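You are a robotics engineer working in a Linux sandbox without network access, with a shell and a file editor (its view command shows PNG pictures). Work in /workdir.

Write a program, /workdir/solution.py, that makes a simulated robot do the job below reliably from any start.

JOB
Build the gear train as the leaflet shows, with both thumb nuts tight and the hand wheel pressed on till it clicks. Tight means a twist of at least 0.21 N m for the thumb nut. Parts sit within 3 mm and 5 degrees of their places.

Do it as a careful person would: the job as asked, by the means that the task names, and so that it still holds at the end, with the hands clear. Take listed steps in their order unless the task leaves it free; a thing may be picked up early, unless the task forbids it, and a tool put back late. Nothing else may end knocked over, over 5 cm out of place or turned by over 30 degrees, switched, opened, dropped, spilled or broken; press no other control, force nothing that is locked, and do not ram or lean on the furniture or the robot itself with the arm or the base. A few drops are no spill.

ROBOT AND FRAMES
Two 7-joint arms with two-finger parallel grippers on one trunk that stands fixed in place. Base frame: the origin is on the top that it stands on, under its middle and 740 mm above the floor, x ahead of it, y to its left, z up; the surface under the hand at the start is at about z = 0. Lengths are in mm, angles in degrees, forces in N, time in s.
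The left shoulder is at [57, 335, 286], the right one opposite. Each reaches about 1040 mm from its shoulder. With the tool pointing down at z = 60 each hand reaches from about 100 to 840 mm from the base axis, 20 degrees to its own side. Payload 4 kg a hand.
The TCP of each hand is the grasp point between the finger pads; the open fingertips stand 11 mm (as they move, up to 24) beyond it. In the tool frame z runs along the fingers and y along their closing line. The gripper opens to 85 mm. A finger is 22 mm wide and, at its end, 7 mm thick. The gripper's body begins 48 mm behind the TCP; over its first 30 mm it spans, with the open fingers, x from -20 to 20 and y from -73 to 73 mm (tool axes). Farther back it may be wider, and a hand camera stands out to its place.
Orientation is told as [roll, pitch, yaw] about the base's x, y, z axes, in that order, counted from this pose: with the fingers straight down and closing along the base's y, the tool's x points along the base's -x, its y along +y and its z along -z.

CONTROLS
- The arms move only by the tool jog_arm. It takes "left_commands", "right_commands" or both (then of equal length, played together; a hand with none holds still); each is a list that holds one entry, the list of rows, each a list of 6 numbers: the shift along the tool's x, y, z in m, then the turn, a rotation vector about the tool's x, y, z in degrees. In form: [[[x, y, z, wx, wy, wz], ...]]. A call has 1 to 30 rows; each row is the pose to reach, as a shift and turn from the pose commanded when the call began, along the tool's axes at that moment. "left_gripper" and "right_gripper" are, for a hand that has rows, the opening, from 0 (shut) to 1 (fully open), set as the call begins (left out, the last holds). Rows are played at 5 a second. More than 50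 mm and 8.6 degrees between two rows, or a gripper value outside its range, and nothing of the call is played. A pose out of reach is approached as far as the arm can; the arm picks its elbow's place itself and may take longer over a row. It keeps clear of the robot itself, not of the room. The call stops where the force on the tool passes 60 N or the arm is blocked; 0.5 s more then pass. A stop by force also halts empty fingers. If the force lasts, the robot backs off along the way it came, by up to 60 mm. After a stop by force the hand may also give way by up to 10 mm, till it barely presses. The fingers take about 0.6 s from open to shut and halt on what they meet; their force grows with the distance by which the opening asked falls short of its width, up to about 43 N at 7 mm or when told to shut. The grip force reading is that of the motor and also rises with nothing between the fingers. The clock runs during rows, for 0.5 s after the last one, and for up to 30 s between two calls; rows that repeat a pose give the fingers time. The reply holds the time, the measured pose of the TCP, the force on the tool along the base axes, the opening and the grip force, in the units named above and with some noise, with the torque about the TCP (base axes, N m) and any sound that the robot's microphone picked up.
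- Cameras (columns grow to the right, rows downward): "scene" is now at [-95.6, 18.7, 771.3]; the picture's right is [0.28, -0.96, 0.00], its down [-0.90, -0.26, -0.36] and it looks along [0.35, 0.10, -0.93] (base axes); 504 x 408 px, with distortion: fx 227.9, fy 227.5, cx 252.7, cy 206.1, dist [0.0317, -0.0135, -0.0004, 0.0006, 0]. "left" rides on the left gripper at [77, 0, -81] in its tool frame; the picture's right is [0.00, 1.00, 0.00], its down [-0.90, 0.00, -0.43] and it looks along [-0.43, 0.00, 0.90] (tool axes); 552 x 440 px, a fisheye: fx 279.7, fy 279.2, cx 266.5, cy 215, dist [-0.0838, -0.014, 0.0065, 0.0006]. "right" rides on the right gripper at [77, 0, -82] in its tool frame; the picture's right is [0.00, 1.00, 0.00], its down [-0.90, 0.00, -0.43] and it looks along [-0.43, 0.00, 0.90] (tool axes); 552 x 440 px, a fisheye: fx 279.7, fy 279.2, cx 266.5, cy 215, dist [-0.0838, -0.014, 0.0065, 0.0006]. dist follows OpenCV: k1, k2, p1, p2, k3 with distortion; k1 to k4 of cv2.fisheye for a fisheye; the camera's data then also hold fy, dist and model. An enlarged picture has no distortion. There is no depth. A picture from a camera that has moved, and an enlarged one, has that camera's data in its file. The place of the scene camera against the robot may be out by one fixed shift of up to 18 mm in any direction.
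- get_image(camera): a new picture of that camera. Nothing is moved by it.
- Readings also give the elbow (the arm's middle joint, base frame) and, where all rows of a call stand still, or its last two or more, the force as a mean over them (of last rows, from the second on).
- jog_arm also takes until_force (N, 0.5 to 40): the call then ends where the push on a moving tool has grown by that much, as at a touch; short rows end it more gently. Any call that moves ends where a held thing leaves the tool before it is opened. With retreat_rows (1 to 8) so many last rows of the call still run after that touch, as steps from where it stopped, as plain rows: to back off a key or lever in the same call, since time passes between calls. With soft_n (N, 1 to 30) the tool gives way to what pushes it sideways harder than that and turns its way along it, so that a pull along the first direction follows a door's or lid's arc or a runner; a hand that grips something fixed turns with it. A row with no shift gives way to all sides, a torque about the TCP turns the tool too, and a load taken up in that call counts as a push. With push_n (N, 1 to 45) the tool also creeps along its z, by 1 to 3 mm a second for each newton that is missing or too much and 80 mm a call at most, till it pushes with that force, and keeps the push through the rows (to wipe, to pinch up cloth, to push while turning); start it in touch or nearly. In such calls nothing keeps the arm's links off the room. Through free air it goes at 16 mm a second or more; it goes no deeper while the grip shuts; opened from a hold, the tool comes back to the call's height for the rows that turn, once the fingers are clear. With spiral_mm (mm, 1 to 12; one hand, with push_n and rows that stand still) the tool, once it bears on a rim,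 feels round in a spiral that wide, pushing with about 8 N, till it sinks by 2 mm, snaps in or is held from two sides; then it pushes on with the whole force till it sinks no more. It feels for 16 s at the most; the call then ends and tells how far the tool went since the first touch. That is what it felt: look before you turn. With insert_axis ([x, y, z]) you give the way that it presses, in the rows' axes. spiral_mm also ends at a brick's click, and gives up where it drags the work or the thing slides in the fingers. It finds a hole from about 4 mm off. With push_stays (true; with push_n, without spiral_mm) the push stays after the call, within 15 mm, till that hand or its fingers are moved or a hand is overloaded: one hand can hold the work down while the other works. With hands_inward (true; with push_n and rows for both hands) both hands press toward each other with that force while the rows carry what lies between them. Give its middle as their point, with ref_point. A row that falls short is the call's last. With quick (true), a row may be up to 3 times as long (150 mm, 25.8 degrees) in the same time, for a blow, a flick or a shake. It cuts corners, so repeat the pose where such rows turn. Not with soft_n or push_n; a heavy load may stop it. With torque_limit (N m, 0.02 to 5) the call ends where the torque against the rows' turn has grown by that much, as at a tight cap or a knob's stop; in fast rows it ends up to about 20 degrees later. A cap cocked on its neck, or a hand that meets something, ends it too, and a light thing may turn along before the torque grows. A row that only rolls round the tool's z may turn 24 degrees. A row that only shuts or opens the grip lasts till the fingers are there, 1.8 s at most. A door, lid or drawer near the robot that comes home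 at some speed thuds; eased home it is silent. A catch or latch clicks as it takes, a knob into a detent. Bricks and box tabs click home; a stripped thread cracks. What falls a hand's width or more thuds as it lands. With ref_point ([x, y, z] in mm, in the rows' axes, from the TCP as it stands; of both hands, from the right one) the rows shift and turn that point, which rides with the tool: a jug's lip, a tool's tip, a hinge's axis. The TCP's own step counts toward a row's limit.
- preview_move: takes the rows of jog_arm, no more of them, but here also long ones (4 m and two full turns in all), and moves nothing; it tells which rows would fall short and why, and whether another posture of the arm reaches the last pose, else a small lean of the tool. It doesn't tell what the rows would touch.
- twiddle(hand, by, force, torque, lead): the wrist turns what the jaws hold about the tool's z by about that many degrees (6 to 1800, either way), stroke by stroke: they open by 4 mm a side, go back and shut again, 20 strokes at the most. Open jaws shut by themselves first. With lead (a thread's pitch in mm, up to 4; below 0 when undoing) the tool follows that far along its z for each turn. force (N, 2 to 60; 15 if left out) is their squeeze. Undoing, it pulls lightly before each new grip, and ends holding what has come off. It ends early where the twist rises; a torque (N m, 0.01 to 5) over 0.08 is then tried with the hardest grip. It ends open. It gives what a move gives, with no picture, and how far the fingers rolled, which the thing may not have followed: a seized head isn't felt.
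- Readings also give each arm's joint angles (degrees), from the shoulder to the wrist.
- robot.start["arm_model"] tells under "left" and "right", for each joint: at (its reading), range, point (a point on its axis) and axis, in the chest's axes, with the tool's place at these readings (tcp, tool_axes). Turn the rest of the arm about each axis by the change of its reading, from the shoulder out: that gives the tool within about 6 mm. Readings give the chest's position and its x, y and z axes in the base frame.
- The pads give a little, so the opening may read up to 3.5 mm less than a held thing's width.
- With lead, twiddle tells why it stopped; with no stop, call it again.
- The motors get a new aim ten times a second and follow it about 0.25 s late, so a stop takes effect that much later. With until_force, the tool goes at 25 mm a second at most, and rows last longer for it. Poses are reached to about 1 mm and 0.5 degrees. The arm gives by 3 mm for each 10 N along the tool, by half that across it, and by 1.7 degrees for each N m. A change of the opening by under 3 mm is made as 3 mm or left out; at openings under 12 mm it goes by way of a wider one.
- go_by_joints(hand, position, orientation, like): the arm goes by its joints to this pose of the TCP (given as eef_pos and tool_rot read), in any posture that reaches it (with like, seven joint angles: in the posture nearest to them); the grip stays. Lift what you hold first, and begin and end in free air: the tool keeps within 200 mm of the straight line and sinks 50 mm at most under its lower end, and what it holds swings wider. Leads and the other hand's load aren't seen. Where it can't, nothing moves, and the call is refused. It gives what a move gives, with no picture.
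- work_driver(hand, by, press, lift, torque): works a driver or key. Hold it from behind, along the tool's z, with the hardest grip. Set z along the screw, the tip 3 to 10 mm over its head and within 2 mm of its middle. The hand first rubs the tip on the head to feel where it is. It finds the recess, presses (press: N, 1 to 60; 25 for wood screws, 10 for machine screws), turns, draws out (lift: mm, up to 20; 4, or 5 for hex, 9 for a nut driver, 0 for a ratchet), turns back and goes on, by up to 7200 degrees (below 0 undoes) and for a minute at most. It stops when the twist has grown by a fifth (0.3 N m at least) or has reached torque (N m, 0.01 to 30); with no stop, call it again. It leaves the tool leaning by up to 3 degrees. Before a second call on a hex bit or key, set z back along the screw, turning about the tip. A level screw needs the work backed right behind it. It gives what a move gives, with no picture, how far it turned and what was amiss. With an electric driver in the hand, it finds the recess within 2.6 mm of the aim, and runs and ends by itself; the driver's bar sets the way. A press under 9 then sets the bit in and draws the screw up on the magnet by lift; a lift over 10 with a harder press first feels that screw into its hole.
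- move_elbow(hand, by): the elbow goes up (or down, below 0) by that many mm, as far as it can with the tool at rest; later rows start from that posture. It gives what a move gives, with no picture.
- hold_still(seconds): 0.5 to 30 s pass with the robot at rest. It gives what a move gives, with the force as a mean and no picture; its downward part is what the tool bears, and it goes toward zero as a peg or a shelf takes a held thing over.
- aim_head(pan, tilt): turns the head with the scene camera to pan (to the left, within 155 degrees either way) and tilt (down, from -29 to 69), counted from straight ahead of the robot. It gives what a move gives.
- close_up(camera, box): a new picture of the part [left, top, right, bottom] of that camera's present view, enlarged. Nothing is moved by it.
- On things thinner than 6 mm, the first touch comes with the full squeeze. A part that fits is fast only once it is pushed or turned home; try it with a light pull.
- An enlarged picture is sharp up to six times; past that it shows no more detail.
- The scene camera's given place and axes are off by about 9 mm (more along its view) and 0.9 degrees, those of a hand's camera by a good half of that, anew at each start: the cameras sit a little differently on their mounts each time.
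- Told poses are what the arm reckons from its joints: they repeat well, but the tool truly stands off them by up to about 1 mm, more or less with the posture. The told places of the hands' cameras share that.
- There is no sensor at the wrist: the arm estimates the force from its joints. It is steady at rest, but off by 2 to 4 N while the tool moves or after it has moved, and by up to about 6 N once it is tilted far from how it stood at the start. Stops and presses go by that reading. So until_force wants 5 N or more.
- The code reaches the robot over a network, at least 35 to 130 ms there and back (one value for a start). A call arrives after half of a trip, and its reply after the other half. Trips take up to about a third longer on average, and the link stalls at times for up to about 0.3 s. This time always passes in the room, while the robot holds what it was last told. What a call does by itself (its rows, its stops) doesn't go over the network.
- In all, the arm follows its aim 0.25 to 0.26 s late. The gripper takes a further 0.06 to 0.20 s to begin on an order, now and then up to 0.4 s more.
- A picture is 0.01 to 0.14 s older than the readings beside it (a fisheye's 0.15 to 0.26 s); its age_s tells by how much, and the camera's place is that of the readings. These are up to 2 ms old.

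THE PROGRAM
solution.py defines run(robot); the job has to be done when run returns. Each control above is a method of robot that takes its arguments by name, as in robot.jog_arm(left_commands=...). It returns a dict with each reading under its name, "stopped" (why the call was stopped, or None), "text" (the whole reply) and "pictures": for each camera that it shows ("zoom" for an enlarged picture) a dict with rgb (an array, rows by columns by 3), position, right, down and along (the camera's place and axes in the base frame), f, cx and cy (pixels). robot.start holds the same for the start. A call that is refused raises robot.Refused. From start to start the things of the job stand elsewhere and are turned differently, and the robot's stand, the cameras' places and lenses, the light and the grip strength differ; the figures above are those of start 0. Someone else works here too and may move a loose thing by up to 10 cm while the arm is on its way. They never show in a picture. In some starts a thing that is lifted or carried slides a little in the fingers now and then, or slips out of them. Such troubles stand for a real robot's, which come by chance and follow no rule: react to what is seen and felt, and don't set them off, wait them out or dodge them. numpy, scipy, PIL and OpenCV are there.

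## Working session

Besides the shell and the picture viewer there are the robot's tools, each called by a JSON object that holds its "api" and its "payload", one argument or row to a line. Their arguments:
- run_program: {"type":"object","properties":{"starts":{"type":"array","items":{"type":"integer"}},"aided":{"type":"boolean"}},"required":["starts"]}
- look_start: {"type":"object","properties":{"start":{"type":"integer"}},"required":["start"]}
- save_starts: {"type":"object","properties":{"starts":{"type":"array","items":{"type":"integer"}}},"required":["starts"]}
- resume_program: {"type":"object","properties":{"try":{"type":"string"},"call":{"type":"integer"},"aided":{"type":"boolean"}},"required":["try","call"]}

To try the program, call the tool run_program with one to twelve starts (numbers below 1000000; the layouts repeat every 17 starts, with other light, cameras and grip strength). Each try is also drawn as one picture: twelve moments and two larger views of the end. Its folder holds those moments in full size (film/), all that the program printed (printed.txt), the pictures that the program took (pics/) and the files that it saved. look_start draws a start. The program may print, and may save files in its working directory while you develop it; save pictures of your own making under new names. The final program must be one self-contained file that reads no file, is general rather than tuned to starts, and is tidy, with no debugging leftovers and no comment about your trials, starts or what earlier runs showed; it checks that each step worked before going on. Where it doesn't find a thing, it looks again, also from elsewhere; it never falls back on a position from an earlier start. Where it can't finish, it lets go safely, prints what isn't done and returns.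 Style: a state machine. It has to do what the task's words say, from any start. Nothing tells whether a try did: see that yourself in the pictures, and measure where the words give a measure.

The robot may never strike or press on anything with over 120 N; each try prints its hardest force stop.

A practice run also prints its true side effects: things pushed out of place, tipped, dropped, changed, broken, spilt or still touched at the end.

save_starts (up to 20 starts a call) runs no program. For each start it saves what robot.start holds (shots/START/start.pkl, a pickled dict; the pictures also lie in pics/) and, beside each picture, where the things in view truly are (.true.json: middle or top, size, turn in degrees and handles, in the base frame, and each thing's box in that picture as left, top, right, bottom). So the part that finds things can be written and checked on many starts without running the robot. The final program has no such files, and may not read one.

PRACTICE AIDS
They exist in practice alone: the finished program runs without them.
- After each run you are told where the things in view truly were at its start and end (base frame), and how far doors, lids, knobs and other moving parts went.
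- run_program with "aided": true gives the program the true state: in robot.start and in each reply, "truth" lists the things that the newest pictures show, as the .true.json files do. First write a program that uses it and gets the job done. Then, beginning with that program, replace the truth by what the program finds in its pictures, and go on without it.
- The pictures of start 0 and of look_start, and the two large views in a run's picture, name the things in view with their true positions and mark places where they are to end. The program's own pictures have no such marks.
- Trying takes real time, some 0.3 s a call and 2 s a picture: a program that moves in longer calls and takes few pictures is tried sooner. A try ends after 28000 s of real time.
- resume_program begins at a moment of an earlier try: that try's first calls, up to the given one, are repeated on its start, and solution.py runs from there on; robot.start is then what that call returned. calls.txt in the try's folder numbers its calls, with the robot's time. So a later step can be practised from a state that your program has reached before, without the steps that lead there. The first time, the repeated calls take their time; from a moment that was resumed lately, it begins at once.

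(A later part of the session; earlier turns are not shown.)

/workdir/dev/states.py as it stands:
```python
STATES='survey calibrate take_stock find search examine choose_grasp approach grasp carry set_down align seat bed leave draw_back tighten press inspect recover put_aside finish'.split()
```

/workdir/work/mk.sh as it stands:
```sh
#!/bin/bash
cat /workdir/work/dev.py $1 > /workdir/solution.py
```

View /workdir/runs/041_start269/film.png

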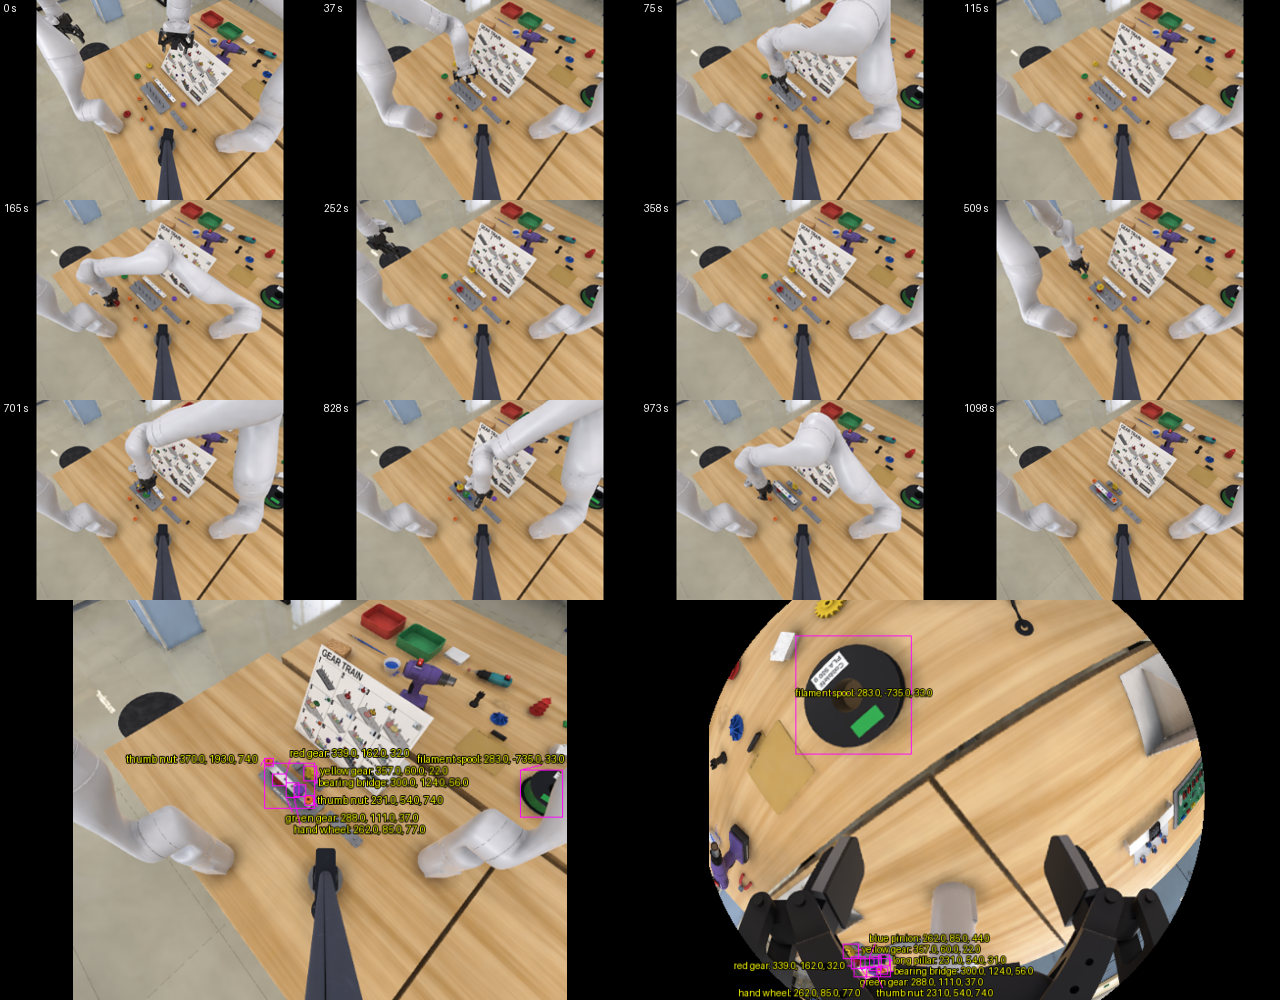

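```bash
cd /workdir; wc -l src/*.py; cat mk.sh
```

```text
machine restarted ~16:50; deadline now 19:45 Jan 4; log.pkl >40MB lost
dev/fault.py (./mk.sh log dev/fault.py): drops parts on purpose; work/fake.replay(L,i) -> bench,eyes,sight
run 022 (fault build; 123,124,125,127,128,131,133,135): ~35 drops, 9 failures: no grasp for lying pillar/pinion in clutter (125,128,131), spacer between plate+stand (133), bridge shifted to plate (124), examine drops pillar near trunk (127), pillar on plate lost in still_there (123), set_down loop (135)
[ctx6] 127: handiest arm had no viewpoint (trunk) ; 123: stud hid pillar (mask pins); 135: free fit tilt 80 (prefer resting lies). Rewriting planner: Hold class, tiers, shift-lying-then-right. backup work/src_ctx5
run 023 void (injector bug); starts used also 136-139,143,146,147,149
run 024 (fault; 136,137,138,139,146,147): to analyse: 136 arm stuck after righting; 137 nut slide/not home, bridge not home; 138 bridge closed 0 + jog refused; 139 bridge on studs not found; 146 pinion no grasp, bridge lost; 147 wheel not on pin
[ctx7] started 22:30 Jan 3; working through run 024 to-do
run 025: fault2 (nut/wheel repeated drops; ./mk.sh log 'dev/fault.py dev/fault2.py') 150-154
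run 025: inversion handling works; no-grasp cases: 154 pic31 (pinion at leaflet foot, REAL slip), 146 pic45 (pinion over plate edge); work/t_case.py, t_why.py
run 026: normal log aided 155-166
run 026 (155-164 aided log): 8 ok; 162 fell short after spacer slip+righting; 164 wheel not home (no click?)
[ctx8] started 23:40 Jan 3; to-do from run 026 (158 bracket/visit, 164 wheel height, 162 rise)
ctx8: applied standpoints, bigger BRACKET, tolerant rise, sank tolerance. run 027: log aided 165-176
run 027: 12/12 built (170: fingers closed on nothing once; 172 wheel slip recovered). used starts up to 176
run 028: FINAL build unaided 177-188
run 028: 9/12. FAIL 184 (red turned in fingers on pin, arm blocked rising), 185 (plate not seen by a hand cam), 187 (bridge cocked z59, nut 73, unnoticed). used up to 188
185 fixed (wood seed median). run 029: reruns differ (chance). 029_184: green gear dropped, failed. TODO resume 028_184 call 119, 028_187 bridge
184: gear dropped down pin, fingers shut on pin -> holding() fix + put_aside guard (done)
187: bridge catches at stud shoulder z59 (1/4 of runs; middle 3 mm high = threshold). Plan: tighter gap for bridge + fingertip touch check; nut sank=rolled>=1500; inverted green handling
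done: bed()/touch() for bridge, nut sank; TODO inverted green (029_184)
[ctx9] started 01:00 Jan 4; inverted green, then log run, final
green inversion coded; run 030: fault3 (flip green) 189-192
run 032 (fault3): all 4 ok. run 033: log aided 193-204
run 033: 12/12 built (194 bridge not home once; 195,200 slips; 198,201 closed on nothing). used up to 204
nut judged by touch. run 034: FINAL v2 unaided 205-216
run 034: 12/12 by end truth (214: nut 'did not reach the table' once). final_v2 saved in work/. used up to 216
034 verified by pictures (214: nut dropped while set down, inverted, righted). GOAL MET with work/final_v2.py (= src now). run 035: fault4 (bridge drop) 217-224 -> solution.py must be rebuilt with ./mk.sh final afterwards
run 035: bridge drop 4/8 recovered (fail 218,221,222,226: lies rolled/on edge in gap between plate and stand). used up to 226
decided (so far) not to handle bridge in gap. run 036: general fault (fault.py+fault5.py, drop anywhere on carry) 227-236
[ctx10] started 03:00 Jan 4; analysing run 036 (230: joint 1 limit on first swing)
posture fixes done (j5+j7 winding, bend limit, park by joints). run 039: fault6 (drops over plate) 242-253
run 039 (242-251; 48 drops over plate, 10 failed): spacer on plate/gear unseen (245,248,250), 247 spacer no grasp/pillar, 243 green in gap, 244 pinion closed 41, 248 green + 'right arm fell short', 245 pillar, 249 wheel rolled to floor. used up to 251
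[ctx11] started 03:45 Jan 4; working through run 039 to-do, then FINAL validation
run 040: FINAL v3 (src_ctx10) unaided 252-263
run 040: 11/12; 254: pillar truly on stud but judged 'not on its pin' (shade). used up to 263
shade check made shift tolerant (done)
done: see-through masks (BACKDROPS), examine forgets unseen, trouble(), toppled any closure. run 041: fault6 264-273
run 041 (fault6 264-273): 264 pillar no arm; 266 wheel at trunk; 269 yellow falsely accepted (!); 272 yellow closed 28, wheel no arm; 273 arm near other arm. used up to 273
  265 src/10_model.py
   47 src/20_view.py
  233 src/25_sight.py
  264 src/30_arm.py
  209 src/40_room.py
  298 src/50_plan.py
  344 src/60_eyes.py
  381 src/70_task.py
 2041 total
#!/bin/bash
# mk.sh aid | log | final
cd /workdir
case $1 in
 aid) cat src/[1-5]*.py src/7*.py dev/aid.py dev/states.py dev/log.py > solution.py;;
 log) cat src/*.py dev/states.py dev/log.py $2 > solution.py;;
 final) cat src/*.py > solution.py;;
esac
python3 -m pyflakes solution.py 2>/dev/null | head; python3 -c "import ast;ast.parse(open('/workdir/solution.py').read())"; wc -l solution.py
```

```bash
cd /workdir; cat src/70_task.py
```

```text
# ---------------------------------------------------------------------------- the job

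STATES_PER_STEP = 120       # after so many states without a finished step, it gives up
HEAD_PANS = (0, 35, -35)
SIDES = (-90, 0, 90, 135, 45, -45, -135)    # from which a hand looks at a part
LOOKOUTS = grid((-70, 130, 330, 530), range(-500, 501, 200))
MESH_TURNS = (12, -12, 6, -6, 18, 0, -15, 9, -3, 15, -9, 3)
SPIRALS = (3, 5, 8)
SLIDE = 7.0                 # by so much a part may have slid in the fingers
SNUG_TORQUE, FIRM_TORQUE = 0.3, 0.42     # N m
SEATING_FORCE, PRESS_FORCE = 10.0, 45.0


class Builder:
    """The state machine: each state is a method that returns the next one."""

    def __init__(self, robot):
        self.link = Link(robot)
        self.arms = [Arm(self.link, side) for side in ("left", "right")]
        self.bench = Bench(self.arms)
        self.eyes = Eyes(self.link, self.bench)
        self.planner = Planner(self.bench)
        self.pans = itertools.cycle(HEAD_PANS)
        self.steps = list(STEPS)
        self.plan = None
        self.grip = None        # while a part is held
        self.begin_step()

    def begin_step(self):
        self.patience = STATES_PER_STEP
        self.part = None        # the one being worked on, as it last stood
        self.wary = False       # after a setback, a part may lie in any way
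        self.at_pin = False     # from lowering the part onto its pin till the look at it there
        self.sank = False       # whether the hand felt it go all the way down
        self.fastened = False   # whether a nut felt tight, the bridge level or the wheel clicked
        self.link.sounds.clear()
        self.planner.tried.clear()
        self.looks = self.look_elsewhere()

    @property
    def step(self):
        return self.steps[0]

    @property
    def arm(self):
        return self.plan.arm

    def run(self):
        state = self.survey
        while state and self.steps and self.patience > 0:
            self.patience -= 1
            try:
                state = state()
            except Setback as setback:
                print(f"{self.step.kind.name}: {setback}")
                self.patience -= 5
                state = self.recover
        self.finish()

    # ------------------------------------------------------------------ getting to know the bench

    def survey(self):
        for arm in self.arms:
            arm.rise(PARK_HEIGHT)
        for arm in self.arms:
            if not arm.parked:
                arm.park(arm.swing(arm.pose, arm.rest))
        self.eyes.survey(next(self.pans))
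        return self.calibrate

    def calibrate(self):
        bench = self.bench
        for arm in self.arms:
            stops = bench.visit(arm, to_base(bench.plate, (0, 20, 0)), (-120, -60, 0, 60, 120))
            self.eyes.calibrate(arm, [self.eyes.hand_sight(arm, to_base(bench.plate, ROUND_PLATE))
                                      for _ in stops])
        bench.give_way_to(None)
        self.eyes.anchor(np.mean([arm.plate for arm in self.arms], 0))
        bench.measured = True
        return self.take_stock

    def take_stock(self):
        self.bench.give_way_to(None)
        self.eyes.look_round()
        return self.find

    def candidates(self):
        return self.bench.loose(self.step.kind)

    def trouble(self, part):
        """The nearest upright part is taken first, unless a fallen one is in the way at the pin."""
        gap = distance(part.middle, to_base(self.bench.plate, (self.step.station, 0, 0)))
        return gap + 1000 * (part.fallen and gap > 30)

    def find(self):
        if not self.candidates():
            return self.search
        part = self.part = min(self.candidates(), key=self.trouble)
        trusted = part.checked or self.bench.rests_plainly(part) and not self.wary
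        return self.choose_grasp if trusted else self.examine

    def search(self):
        for _ in self.looks:
            if self.candidates():
                return self.find
        print(f"{self.step.kind.name}: it is nowhere to be seen")
        return None

    def look_elsewhere(self):
        """Looks from where the hand is, from the head, then from all over; yields after each."""
        bench, eyes = self.bench, self.eyes
        last = [] if self.part is None else [self.part.foot * (1, 1, 0)]
        for arm, point in itertools.product(self.arms, last):
            if not arm.parked:
                yield eyes.update([eyes.hand_sight(arm, disc(point, 170))])
        bench.give_way_to(None)
        yield eyes.look_round()
        likely = last + sorted(eyes.blind_spots(), key=lambda point: distance(point, bench.plate))
        others = sorted(LOOKOUTS, key=lambda point: distance(point, [*last, bench.plate][0]))
        for point in filter(bench.holds, likely + others):
            arm = bench.handiest(point)[0]
            for _ in itertools.islice(bench.visit(arm, point, (0, 70, -70), (180.0,)), 2):
                yield eyes.update([eyes.hand_sight(arm, disc(point, 190))])

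    def examine(self):
        """Finds from several sides how the part lies."""
        part, bench = self.part, self.bench
        round_it = np.concatenate([part.points, disc(part.middle, 75)])
        self.eyes.examine(part, (
            self.eyes.hand_sight(arm, round_it) for arm in bench.handiest(part.foot)
            for _ in bench.visit(arm, part.middle, SIDES, (TRAVEL_HEIGHT,))))
        return self.find

    # ------------------------------------------------------------------ fetching a part

    def choose_grasp(self):
        self.plan = self.planner.plan(self.part, self.step)
        return self.approach

    def grasp_pose(self):
        return self.plan.hold.pose(self.arm, self.part)

    def approach(self):
        """Comes down in two stages and looks at each, since things may be moved meanwhile."""
        hold, hover = self.plan.hold, at_height(self.grasp_pose(), TRAVEL_HEIGHT)
        self.planner.tried.append(self.grasp_pose())
        self.arm.take(self.bench.way_on(self.arm, hover, hold.opening), opening=hold.opening)
        if not self.still_there(110):
            return self.find
        self.arm.follow([at_height(self.grasp_pose(), TRAVEL_HEIGHT - 5)])
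        self.descend(max(self.part.points[:, 2].max() + 12, 48) + finger_reach(hold.width))
        if not self.still_there(75):
            self.arm.rise(TRAVEL_HEIGHT)
            return self.find
        return self.grasp

    def still_there(self, radius):
        """Looks at the part and round it; tells whether the chosen grasp still suits."""
        before, hold = self.part, self.plan.hold
        round_it = np.concatenate([before.points, disc(before.foot, radius)])
        self.eyes.update([self.eyes.hand_sight(self.arm, round_it)])
        same = [part for part in self.candidates() if distance(part.middle, before.middle) < 25
                and abs(part.tilt - before.tilt) < 12]
        if not same:
            return False
        self.part = min(same, key=lambda part: distance(part.middle, before.middle))
        blocks = self.planner.obstacles(self.part, hold.width, hold.room)
        return room_at(self.arm, self.grasp_pose(), hold.opening, blocks) > -1

    def descend(self, z):
        if self.arm.lower(z):
            raise Setback("the fingers met something on the way down")

    def grasp(self):
        arm, part, hold, pose = self.arm, self.part, self.plan.hold, self.grasp_pose()
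        self.bench.parts.remove(part)
        arm.settle(at_height(pose, arm.position[2]))
        self.descend(pose[2])
        arm.set_opening(0)
        if not -4 < arm.opening - hold.width < 5:
            if not part.toppled or arm.opening < 2 * PIN_RADIUS + 1.5:
                raise Setback(f"the fingers closed to {arm.opening} mm")
            self.plan.hold = replace(hold, width=arm.opening + 1)   # they have another section
        self.grip = Grip(arm, part, self.plan.hold, arm.pose)
        self.looks = self.look_elsewhere()
        if self.plan.spot is None and distance(arm.position, self.on_pin(0)) < 4:
            return self.seat
        arm.follow([self.grip.lifted(arm.pose)], step=20)
        self.check_grip()
        return self.carry

    def holding(self):
        """A part that has dropped down its pin leaves the fingers shut on that pin."""
        return (self.grip is not None and self.arm.squeezing
                and not (self.at_pin and self.arm.opening < self.plan.hold.width - 5))

    def check_grip(self):
        if not self.holding():
            raise Setback("it has slipped out of the fingers")
        if not -5 < self.arm.opening - self.plan.hold.width < 6:
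            raise Setback("it has turned in the fingers")

    def on_pin(self, z):
        pin = to_base(self.arm.plate, (self.step.station, 0, z))
        return self.grip.pose_for(pin, self.plan.goal_heading)

    def goal(self):
        if self.plan.spot is None:
            return self.on_pin(self.step.entry + 7)
        return self.grip.standing(self.plan.spot, self.plan.goal_heading)

    def carry(self):
        way = self.bench.way_to(self.arm, self.grip.lifted(self.goal()), self.grip.body)
        self.arm.take(way, step=28)
        self.check_grip()
        return self.align if self.plan.spot is None else self.set_down

    def set_down(self):
        arm, pose = self.arm, self.goal()
        self.planner.tried.append(pose)
        arm.follow([self.grip.lifted(pose)])
        arm.lower(pose[2] - 2)
        if arm.position[2] > pose[2] + 18 or not self.holding():
            raise Setback("it did not reach the table")
        self.part = self.grip.part_at(arm.pose)
        self.part.foot[2] -= self.part.bottom
        self.bench.parts.append(self.part)
        self.let_go()
        return self.find

    def let_go(self):
        self.arm.set_opening(self.plan.hold.width + FINGER_ROOM - 2)
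        self.grip = None
        self.arm.rise(TRAVEL_HEIGHT)

    # ------------------------------------------------------------------ fitting it

    def align(self):
        self.arm.settle(self.goal())
        return self.seat

    def gap(self):
        """How far the held part still has to go down."""
        return self.grip.part_at(self.arm.pose).foot[2] - self.step.let_go

    def seat(self):
        """Lowers the part down its pin, feeling for the pin and for the gaps between teeth."""
        arm, step = self.arm, self.step
        self.at_pin, self.sank = True, False
        turns, spirals = list(MESH_TURNS if step.meshes else ()), list(SPIRALS)
        while self.gap() > 3 and spirals:
            touched = arm.lower(self.on_pin(step.let_go - 2)[2])
            self.check_grip()
            maybe_on_top = touched and self.gap() + SLIDE > step.entry - step.let_go
            if 3 < self.gap() < TOOTH_HEIGHT + 6 and turns:
                clear = arm.pose + (0, 0, 3, 0, 0)
                arm.follow([clear, np.r_[clear[:3], self.on_pin(0)[3] + turns.pop(0), clear[4]]])
            elif self.gap() > 3 or maybe_on_top:
                arm.jog([STILL] * 5, push_n=SEATING_FORCE, spiral_mm=spirals.pop(0))
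        if self.gap() > step.entry - step.let_go - 2.5:
            raise Setback("it does not go onto its pin")
        self.sank = self.gap() < 3
        return {BRIDGE: self.bed, NUT: self.tighten, WHEEL: self.press}.get(step.kind, self.leave)

    def leave(self):
        self.let_go()
        return self.inspect

    def touch(self):
        """Lets go and sets the shut fingertips on the part; tells whether it is right down."""
        arm, step = self.arm, self.step
        top = step.seat + step.kind.height + finger_reach(0)
        self.let_go()
        arm.set_opening(0)
        arm.settle(np.r_[to_base(arm.plate, (step.station, 0, TRAVEL_HEIGHT)), arm.pose[3], 0])
        arm.lower(top - 3)
        return arm.position[2] < top + 2

    def bed(self):
        """Rubs the bridge down, since one end may have caught on its stud's shoulder."""
        self.arm.jog([STILL] * 5, push_n=SEATING_FORCE, spiral_mm=SPIRALS[self.wary])
        self.fastened = self.touch()
        return self.draw_back

    def tighten(self):
        """Turns the nut down, from a fresh grip if the hand is not right over the stud."""
        arm, step = self.arm, self.step
        nut = Part(NUT, to_base(arm.plate, (step.station, 0, step.let_go)))
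        pose = Hold.usual(nut, self.plan.goal_heading).pose(arm, nut)
        self.grip = None
        if np.linalg.norm(arm.position - pose[:3]) > 2.5:
            arm.set_opening(NUT.width + FINGER_ROOM)
            arm.settle(pose)
        snug = any(arm.twist(1800, SNUG_TORQUE) for _ in range(5))
        tight = snug and (arm.twist(90, FIRM_TORQUE) or arm.twist(720, SNUG_TORQUE))
        self.fastened = self.touch() and tight
        return self.draw_back

    def clicked(self):
        return any("snap" in sound or "click" in sound for sound in self.link.sounds)

    def press(self):
        """Pushes on the wheel with the shut fingertips till it clicks."""
        self.touch()
        self.arm.jog([STILL] * 15, push_n=PRESS_FORCE)
        if not self.clicked():
            self.arm.jog([[0.0, 0.0, 0.001 * row, 0.0, 0.0, 0.0] for row in (1, 2, 3, 3, 3)])
        self.fastened = self.clicked()
        return self.draw_back

    def draw_back(self):
        self.arm.jog([[0.0, 0.0, -0.008 * row, 0.0, 0.0, 0.0] for row in (1, 2, 3, 3)])
        self.arm.rise(TRAVEL_HEIGHT + 10)
        self.arm.set_opening(self.step.kind.width + FINGER_ROOM)
        return self.inspect

    def inspect(self):
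        step = self.step
        self.at_pin = False
        part = self.eyes.part_on_pin(self.arm, step)
        if part is None:
            raise Setback("it is not on its pin")
        looks_home = abs(part.foot[2] - step.seat) < (7 if self.sank else 5)
        if not (self.fastened if step.kind in (BRIDGE, NUT, WHEEL) else looks_home):
            self.bench.parts.append(part)
            raise Setback("it is not home")
        part.foot[2] = step.seat
        self.bench.mounted.append(part)
        self.steps.pop(0)
        self.begin_step()
        return self.find

    # ------------------------------------------------------------------ when things go wrong

    def recover(self):
        self.wary = True
        self.looks = self.look_elsewhere()
        if self.holding():
            return self.put_aside
        if self.grip and distance(self.arm.position, self.on_pin(0)) < 15:
            self.at_pin = True      # it may have dropped right onto it
        self.grip = None
        for arm in self.arms:
            if not arm.parked:
                if arm.squeezing:
                    arm.set_opening(arm.opening + TIGHT_ROOM + 3)
                arm.rise(TRAVEL_HEIGHT)
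        if self.at_pin:
            return self.inspect
        return self.take_stock if self.bench.measured else self.survey

    def put_aside(self):
        """Finds a free spot for the held part, so that it can be taken afresh."""
        arm, grip, part = self.arm, self.grip, self.part
        self.grip = None        # so that what does not come up at once is let go
        arm.rise(grip.lifted(arm.pose)[2])
        self.grip, self.at_pin = grip, False
        spots = self.planner.free_spots(part, self.step)[:24:3] + [part.foot * (1, 1, 0)]
        for spot, pose in self.planner.releases(grip, spots):
            if self.bench.way_to(arm, grip.lifted(pose), grip.body):
                self.plan = replace(self.plan, goal_heading=pose[3], spot=spot)
                return self.carry
        return None

    def finish(self):
        try:
            if self.holding():
                self.arm.lower(self.grip.lifted(self.arm.pose, -2)[2])
                self.let_go()
            if self.bench.plate is not None:
                self.bench.give_way_to(None)
        except Setback as setback:
            print(f"While clearing the hands: {setback}")
        if self.steps:
            print("Not done:", ", ".join(step.kind.name for step in self.steps))


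def run(robot):
    Builder(robot).run()
```

```bash
cd /workdir; cat src/10_model.py src/30_arm.py
```

```text
"""Builds the gear train of the leaflet with a two-armed robot, as a state machine.

Lengths are in mm, angles in degrees and forces in N, all in the robot's base frame.
A hand pose is (x, y, z, heading, lean): the heading points to the hand's camera side,
and the lean tips the fingers toward that side. A placement is (x, y, z, yaw).
"""
import copy
import functools
import itertools
import math
import re
from dataclasses import dataclass, field, replace

import cv2
import numpy as np
from scipy.ndimage import map_coordinates
from scipy.spatial.transform import Rotation

# ---------------------------------------------------------------------------- the kit


@dataclass(frozen=True)
class Kind:
    name: str
    colours: tuple
    profile: tuple      # (radius, bottom, top) of each round section, from the foot up
    width: float        # across the place where it is held
    grip: float         # height of the fingertips over its foot while it is held
    safe_tilt: float    # from which it surely settles back on its foot
    falls: tuple = ()   # the tilts at which it may come to rest on a level top

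    @property
    def height(self):
        return max(top for _, _, top in self.profile)

    @property
    def radius(self):
        return max(radius for radius, _, _ in self.profile)

    @property
    def centre(self):
        """The height of its centre of mass."""
        radii, bottoms, tops = np.transpose(self.profile)
        return np.average((bottoms + tops) / 2, weights=radii ** 2 * (tops - bottoms))


RED = Kind("red gear", ("red",), ((23, 0, 8), (7.5, 8, 40)),
           width=15, grip=14, safe_tilt=40, falls=(90, 121))
YELLOW = Kind("yellow gear", ("yellow",), ((12, 0, 10), (23, 10, 18), (7.5, 18, 40)),
              width=15, grip=22, safe_tilt=40, falls=(40, 90, 131))
GREEN = Kind("green gear", ("green",), ((12, 0, 10), (23, 10, 18), (7.5, 18, 30)),
             width=15, grip=21.5, safe_tilt=65, falls=(90, 148))
SPACER = Kind("short spacer", ("grey", "white"), ((7.5, 0, 10),),
              width=15, grip=1.8, safe_tilt=20, falls=(90,))
PINION = Kind("blue pinion", ("blue",), ((7.5, 0, 40), (11.5, 20, 28), (5.8, 40, 64)),
              width=12, grip=42, safe_tilt=7, falls=(73, 103))
PILLAR = Kind("long pillar", ("black", "murky"), ((9, 0, 43),),
              width=18, grip=15, safe_tilt=9, falls=(90,))
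BRIDGE = Kind("bearing bridge", ("white",), ((13, 0, 6),),
              width=26, grip=-3, safe_tilt=5)
NUT = Kind("thumb nut", ("orange",), ((8, 0, 3), (13, 3, 15)),
           width=28, grip=2.5, safe_tilt=20, falls=(90, 180))
WHEEL = Kind("hand wheel", ("purple",), ((10, 0, 10), (16.5, 10, 22)),
             width=35, grip=6, safe_tilt=15, falls=(55, 90, 180))
TEETH_OUT = 1.12            # teeth and lobes stand so far out, relative to the profiles


@dataclass(frozen=True)
class Step:
    kind: Kind
    station: float      # along the row of pins
    seat: float         # height of the part's foot once it is home
    entry: float        # height of its foot where it meets its pin
    let_go: float       # height of its foot at which the hand is done lowering it
    meshes: bool = False


STEPS = (
    Step(RED, -54, 12, 63, 12),
    Step(YELLOW, -18, 12, 63, 12, meshes=True),
    Step(SPACER, 18, 12, 63, 33),
    Step(GREEN, 18, 22, 63, 22, meshes=True),
    Step(PINION, 54, 12, 46, 12, meshes=True),
    Step(PILLAR, -98, 10, 73, 10),
    Step(PILLAR, 98, 10, 73, 10),
    Step(BRIDGE, 0, 53, 76, 53),
    Step(NUT, -98, 59, 73, 66),
    Step(NUT, 98, 59, 73, 66),
    Step(WHEEL, 54, 66, 76, 67),
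)

PLATE_HALF = (127.5, 46.0)
PLATE_TOP = 10.0
PINS = ((-98, 73), (-54, 63), (-18, 63), (18, 63), (54, 46), (98, 73))     # station and top
PIN_RADIUS = 4.0
BRIDGE_HALF = (112.0, 13.0)
BRIDGE_RING = 54.0
STAND_OFFSET = 85.0         # from the row of pins to the bridge on its stand
STAND_HALF = (72.0, 16.0)
STAND_POST = 46.0
STAND_TOP = 16.0
RACK_OFFSET = (220.0, 28.0, 0.0)    # of the small plate with pegs
RACK_HALF = (71.0, 17.0)
RACK_TOP = 6.0
RACK_PEGS = (-48.0, 0.0, 48.0)
LEAFLET_HALF_WIDTH = 211.0
LEAFLET_DEPTH = 190.0
LEAFLET_RIDGE = (150.0, 260.0)  # behind and above the middle of its front edge
TOOTH_HEIGHT = 10.0
THREAD_LEAD = 1.25

# ---------------------------------------------------------------------------- geometry

TOOL_DOWN = np.diag([-1.0, 1.0, -1.0])
UP = np.array([0.0, 0.0, 1.0])
BALL = np.array([way / np.linalg.norm(way) for way in itertools.product((-1, 0, 1), repeat=3)
                 if any(way)])


class Setback(Exception):
    """An action did not go as planned."""


def cheapest(options, cost):
    """The options whose cost is not endless, the cheapest first."""
    costs = [cost(option) for option in options]
    return [options[i] for i in np.argsort(costs, kind="stable") if costs[i] < math.inf]


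def wrap(angle):
    return (angle + 180.0) % 360.0 - 180.0


def direction(angle):
    return np.array([math.cos(math.radians(angle)), math.sin(math.radians(angle)), 0.0])


def bearing(vector):
    vector = np.asarray(vector)
    return np.degrees(np.arctan2(vector[..., 1], vector[..., 0]))


def distance(a, b):
    """Distance as seen from above."""
    return math.hypot(a[0] - b[0], a[1] - b[1])


def to_base(placement, points):
    """Points given in a placed thing's own frame, in the base frame."""
    axes = np.array([direction(placement[3]), direction(placement[3] + 90), UP])
    return np.asarray(points, float) @ axes + placement[:3]


def to_local(placement, points):
    axes = np.array([direction(placement[3]), direction(placement[3] + 90), UP])
    return (np.asarray(points, float) - placement[:3]) @ axes.T


def attitude(poses):
    """The tool's axes (as columns) at one pose or at many."""
    poses = np.asarray(poses, float)
    angles = np.stack([poses[..., 4], poses[..., 3] + 180.0], -1)
    return Rotation.from_euler("yz", angles, degrees=True).as_matrix() @ TOOL_DOWN


def at_height(pose, z):
    return np.array([pose[0], pose[1], z, *pose[3:]])


def subdivide(waypoints, step, turn):
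    """Poses along the waypoints, without the first, at most so far apart."""
    poses = []
    for a, b in zip(waypoints, waypoints[1:]):
        change = b - a
        count = max(1, math.ceil(np.linalg.norm(change[:3]) / step),
                    math.ceil(np.linalg.norm(change[3:]) / turn))
        poses += [a + change * (i + 1) / count for i in range(count)]
    return np.array(poses)


def disc(centre, radius, count=24):
    angles = np.linspace(0, 2 * np.pi, count, endpoint=False)
    return np.asarray(centre, float) + radius * np.c_[np.cos(angles), np.sin(angles), 0 * angles]


def cylinder(centre, radius, bottom, top):
    return np.concatenate([disc((*centre[:2], z), radius) for z in (bottom, top)])


def grid(xs, ys, z=0.0):
    return np.array([(x, y, z) for x in xs for y in ys], float)


def rectangle(half, z, count=2):
    """Points round a level rectangle, so many on each side."""
    corners = np.array([(1, 1), (-1, 1), (-1, -1), (1, -1), (1, 1)]) * half
    sides = [np.linspace(a, b, count - 1, endpoint=False) for a, b in zip(corners, corners[1:])]
    return np.c_[np.concatenate(sides), np.full(4 * (count - 1), z)]


def slab(half, bottom, top, count=2):
    return np.concatenate([rectangle(half, z, count) for z in (bottom, top)])


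@functools.cache
def shape(kind):
    """The convex pieces of a part, each as points in the part's own frame."""
    if kind is BRIDGE:
        return [slab(BRIDGE_HALF, 0, kind.height, 7)]
    return [cylinder((0, 0), *section) for section in kind.profile]


@dataclass(eq=False)
class Part:
    kind: Kind
    foot: np.ndarray    # the middle of its underside
    yaw: float = 0.0    # the way that it tilts; of the bridge, the way to its ring
    tilt: float = 0.0
    quality: float = 1.0    # how well it matched the picture that showed it
    checked: bool = False   # whether a look from several sides has told how it lies

    def place(self, points):
        turn = Rotation.from_euler("yz", [self.tilt, self.yaw], degrees=True)
        return np.asarray(points, float) @ turn.as_matrix().T + self.foot

    @property
    def solids(self):
        return [self.place(solid) for solid in shape(self.kind)]

    @property
    def points(self):
        return np.concatenate(self.solids)

    @property
    def middle(self):
        return self.place((0, 0, self.kind.centre))

    @property
    def bottom(self):
        return self.points[:, 2].min()

    @property
    def fallen(self):
        return abs(self.tilt) > 12

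    @property
    def toppled(self):
        return self.fallen and self.kind is not BRIDGE

    @property
    def colours(self):
        """A toppled nut shows its brass neck."""
        return self.kind.colours + (("yellow",) if self.kind is NUT and self.toppled else ())

    @property
    def directed(self):
        """Whether its yaw matters."""
        return self.fallen and self.tilt < 168 or self.kind is BRIDGE

    def moved(self, shift, yaw=0.0, tilt=0.0):
        """The part as it lies after a shift and a turn about its middle."""
        turned = replace(self, yaw=self.yaw + yaw, tilt=self.tilt + tilt)
        return replace(turned, foot=self.foot + shift + self.middle - turned.middle)


# ---------------------------------------------------------------------------- the arms

FULL_OPENING = 85.0
PAD_HALF_WIDTH = 11.0
TRAVEL_HEIGHT = 128.0       # of the TCP, with the empty fingers over everything but the leaflet
PARK_HEIGHT = 320.0
SWING_HEIGHT = 360.0        # from which a move by the joints cannot sink onto the leaflet
WRIST_TURN_LIMIT = 150.0
WRIST_RANGE = (258.0, 720.0)  # from the shoulder to the wrist's centre
EASY_REACH = 470.0
UPPER_ARM, FOREARM = 421.0, 314.0
RESTING_JOINTS = [-80.0, 8.0, 0.0, 92.0, 0.0, 80.0, 0.0]
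TOUCH_FORCE = 9.0
ROW_STEP, ROW_TURN = 36.0, 7.5
STILL = [0.0] * 6


def finger_reach(opening):
    """How far the fingertips stand beyond the TCP."""
    return math.sqrt(57.15 ** 2 - (opening / 2 - 6) ** 2) - 33.15


def hand_spheres(opening):
    """Spheres (x, y, z, radius) in the tool frame that cover the hand and the wrist."""
    tip, pad = finger_reach(opening), opening / 2
    finger = [(x, pad + 3.5, tip - 4, 4) for x in (-8, -3, 3, 8)]
    finger += [(x, pad + 7, tip - rise, 7.5) for x in (-5, 5) for rise in (13, 22, 31)]
    finger += [(x, pad + 12 + (42 - pad) * k, tip - 42 - 24 * k, 11 + 6 * k)
               for x in (-6, 6) for k in (0, 0.33, 0.67, 1)]
    finger += [(0, 54, -72, 23), (0, 22, -72, 27), (60, 22, -152, 31)]
    middle = [(0, 0, -112, 42), (-42, 0, -100, 26), (50, 0, -105, 25), (84, 0, -99, 27)]
    middle += [(0, 0, -rise, 50) for rise in range(150, 311, 40)]
    return np.array(finger + [(x, -y, z, r) for x, y, z, r in finger] + middle, float)


class Link:
    """Calls the robot and keeps its newest readings."""

    def __init__(self, robot):
        self.robot = robot
        self.readings = robot.start
        self.sounds = []

    def __call__(self, control, **arguments):
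        try:
            reply = getattr(self.robot, control)(**arguments)
        except self.robot.Refused as refusal:
            raise Setback(f"{control} was refused: {refusal}") from refusal
        if "left_eef_pos" in reply:
            self.readings = reply
        self.sounds += re.findall(r"heard: (.*)", reply["text"])
        return reply


class Arm:
    def __init__(self, link, side):
        self.link, self.side = link, side
        self.sign = 1.0 if side == "left" else -1.0
        start = link.robot.start
        model = start["arm_model"][side]
        joints = np.array(model["point"])
        self.shoulder = np.array([*joints[0, :2], joints[1, 2]]) + start["chest position"]
        self.hand_length = np.linalg.norm(model["tcp"] - joints[5])
        self.mount = np.zeros(6)    # the camera's shift and turn from where it is told to be
        self.plate = None           # the plate's placement as this arm sees it
        self.rest = np.array([*(self.shoulder + 370 * direction(80 * self.sign))[:2],
                              PARK_HEIGHT, 80 * self.sign, 0.0])
        self.parked = False
        self.way_back = []          # along the way that it last took
        self.camera = start["pictures"][side]
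        self.camera_pose = self.axes.T @ np.array(
            [self.camera["position"] - self.position]
            + [self.camera[axis] for axis in ("right", "down", "along")]).T

    def reading(self, name):
        return self.link.readings[f"{self.side}_{name}"]

    @property
    def position(self):
        return np.array(self.reading("eef_pos"), float)

    @property
    def axes(self):
        turn = Rotation.from_euler("xyz", self.reading("tool_rot"), degrees=True)
        return turn.as_matrix() @ TOOL_DOWN

    @property
    def opening(self):
        return self.reading("gripper_width")

    @property
    def squeezing(self):
        """Whether the fingers press on something between them."""
        return self.opening > 4 and self.reading("grasp_force") > 5

    @property
    def pose(self):
        """The present pose, with its heading wound as the wrist's two rolling joints are."""
        position, axes = self.position, self.axes
        heading = bearing(axes[:, 1]) + 90.0
        lean = math.degrees(math.asin(axes[:, 2] @ direction(heading)))
        wound = self.azimuth(position) - self.sign * sum(self.reading("joint angles")[4::2])
        return np.array([*position, wound + wrap(heading - wound), lean])

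    @property
    def solids(self):
        """The links and the hand, as convex solids."""
        wrist = self.position - self.hand_length * self.axes[:, 2]
        joints = (self.shoulder * (1, 1, 0), self.shoulder, self.reading("elbow"), wrist,
                  self.position)
        return [np.concatenate([end + radius * BALL for end in ends])
                for radius, *ends in zip((50, 65, 55, 75), joints, joints[1:])]

    def azimuth(self, points):
        return bearing(np.asarray(points)[..., :2] - self.shoulder[:2])

    def wound(self, point, heading, lean=0.0):
        """A pose whose heading is wound so that the wrist's last joint allows it."""
        azimuth = self.azimuth(point)
        return np.array([*point[:3], azimuth + wrap(heading - azimuth), lean])

    def wrist_turn(self, poses):
        return np.abs(np.asarray(poses)[..., 3] - self.azimuth(poses))

    def in_range(self, poses, spare=0.0):
        """A quick test of reach; the robot's own preview has the last word.

        The upper arm must never stand upright, nor the hand in line with the forearm,
        since the shoulder or the wrist may flip over there.
        """
        poses = np.atleast_2d(poses)
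        hands = self.hand_length * attitude(poses)[:, :, 2]
        wrists = poses[:, :3] - hands - self.shoulder
        spans, reaches = np.linalg.norm(wrists, axis=1), np.linalg.norm(wrists[:, :2], axis=1)
        cosines = (FOREARM ** 2 + spans ** 2 - UPPER_ARM ** 2) / (2 * FOREARM * spans)
        slopes = np.arcsin(wrists[:, 2] / spans) - np.arccos(cosines.clip(-1, 1))  # of the forearm
        outward = np.sum(hands[:, :2] * wrists[:, :2], axis=1) / reaches
        bends = np.sin(slopes) * outward - np.cos(slopes) * hands[:, 2]
        return np.min([spans - WRIST_RANGE[0], WRIST_RANGE[1] - spans, reaches - 150, bends - 75,
                       np.linalg.norm(wrists - UPPER_ARM * UP, axis=1) - FOREARM - 20]) > spare

    def swing(self, start, end):
        """Waypoints from one pose to another, on an arc round the shoulder."""
        first, last = ([distance(pose, self.shoulder), self.azimuth(pose), *pose[2:]]
                       for pose in (start, end))
        arc = np.linspace(first, last, 2 + int(abs(last[1] - first[1]) / 25))[1:]
        return [np.array([*(self.shoulder + reach * direction(azimuth))[:2], *rest])
                for reach, azimuth, *rest in arc]

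    def rows(self, poses):
        axes = self.axes
        shifts = (poses[:, :3] - self.position) @ axes / 1000.0
        turns = Rotation.from_matrix(axes.T @ attitude(poses)).as_rotvec(degrees=True)
        for before, turn in zip(turns, turns[1:]):      # keep on turning past half a turn
            whole = 360.0 * turn / (np.linalg.norm(turn) + 1e-9)
            turn += whole * round((before - turn) @ whole / 360.0 ** 2)
        return np.hstack([shifts, turns]).tolist()

    def reaches(self, waypoints):
        poses = subdivide([self.pose, *waypoints], 1000.0, 40.0)
        poses = poses[::-math.ceil(len(poses) / 30)][::-1]
        try:
            reply = self.link("preview_move", **{f"{self.side}_commands": [self.rows(poses)]})
        except Setback:     # the way is too long or too winding to be previewed
            return False
        return "fall short" not in reply["text"]

    def jog(self, rows, opening=None, **options):
        options[f"{self.side}_commands"] = [rows]
        if opening is not None:
            options[f"{self.side}_gripper"] = min(1.0, opening / FULL_OPENING)
        self.parked = False
        return self.link("jog_arm", **options)

    def take(self, way, step=ROW_STEP, opening=None):
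        if not way:
            raise Setback(f"no clear way for the {self.side} arm")
        start, self.way_back = self.pose, []
        self.follow(way, step, opening)
        self.way_back = [*way[::-1], start]

    def follow(self, waypoints, step=ROW_STEP, opening=None):
        """Moves through free air, and makes sure of having arrived."""
        poses = subdivide([self.pose, *waypoints], step, ROW_TURN)
        leaning = np.ptp(poses[:, 4]) / 22
        for batch in np.array_split(poses, math.ceil(max(len(poses) / 20, leaning))):
            if not self.arrives(batch, opening):
                rest = subdivide([self.pose, batch[-1]], step, ROW_TURN)
                if len(rest) > 2 or not self.arrives(rest, opening):
                    raise Setback(f"the {self.side} arm fell short")
            if leaning > 1:
                self.raise_elbow()

    def arrives(self, poses, opening=None):
        """A hand that was left askew is given more than one row to reach the first pose."""
        rows = self.rows(poses)
        lead = np.linspace(STILL, rows[0], 2 + int(np.linalg.norm(rows[0][3:]) / (ROW_TURN + 1)))
        stopped = self.jog(lead[1:-1].tolist() + rows + rows[-1:], opening)["stopped"]
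        if stopped:
            raise Setback(f"the {self.side} arm was {stopped.split(';')[0]}")
        return (np.linalg.norm(self.position - poses[-1, :3]) < 5
                and np.allclose(self.axes, attitude(poses[-1]), atol=0.07))

    def settle(self, pose):
        """Moves to a pose nearby and trims what the arm misses it by."""
        self.follow([pose])
        for _ in range(2):
            error = pose - self.pose
            if math.hypot(*error[:2]) > 0.6 or abs(error[3]) > 0.3:
                self.follow([self.pose + 0.6 * error])

    def rise(self, z):
        """Goes straight up to a height, or as far toward it as the arm can."""
        if self.position[2] < z - 1:
            self.arrives(subdivide([self.pose, at_height(self.pose, z)], ROW_STEP, ROW_TURN))

    def lower(self, z, force=TOUCH_FORCE):
        """Goes straight down to a height; tells whether a touch ended that."""
        down = self.axes.T @ UP * (z - self.position[2])
        count = min(29, max(1, math.ceil(np.linalg.norm(down) / 4)))
        rows = [[*(down * (i + 1) / count / 1000.0), 0.0, 0.0, 0.0] for i in range(count)]
        return bool(self.jog(rows + rows[-1:], until_force=force)["stopped"])

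    def raise_elbow(self):
        """Undoes the sideways drift of the elbow that long moves bring."""
        _, lift, twist = self.reading("joint angles")[:3]
        if abs(twist) > 35 and lift > 5:
            self.link("move_elbow", hand=self.side, by=300)

    def park(self, way):
        """Goes to rest; by the joints, high up, if the way fails or a joint has flipped over."""
        if way and self.reaches(way):
            self.take(way, opening=FULL_OPENING)
        if distance(self.position, self.rest) > 10 or min(self.reading("joint angles")[1::4]) < 0:
            self.rise(SWING_HEIGHT)
            if self.position[2] < PARK_HEIGHT:
                raise Setback(f"the {self.side} arm cannot rise")
            self.link("go_by_joints", hand=self.side, like=RESTING_JOINTS,
                      position=at_height(self.rest, SWING_HEIGHT)[:3].tolist(),
                      orientation=[0.0, 0.0, float(wrap(self.rest[3] + 180))])
            self.take([self.rest], opening=FULL_OPENING)
        self.raise_elbow()
        self.parked = True

    def twist(self, by, torque):
        """Turns a nut down; tells whether the torque was reached."""
        stopped = self.link("twiddle", hand=self.side, by=by, force=15, torque=torque,
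                            lead=THREAD_LEAD)["stopped"]
        if stopped and "rose to the torque" not in stopped:
            raise Setback(f"the turning stopped: {stopped}")
        return bool(stopped)

    def set_opening(self, opening):
        self.jog([STILL] * 4, opening)

    def picture(self, points):
        """An enlarged picture of the points from the hand's camera."""
        self.link("hold_still", seconds=0.5)
        offset, right, down, along = (self.axes @ self.camera_pose).T
        whole = dict(self.camera, position=self.position + offset, right=right, down=down,
                     along=along)
        return enlarge(self.link, self.side, View(whole, self.mount), points, 0.8)
```

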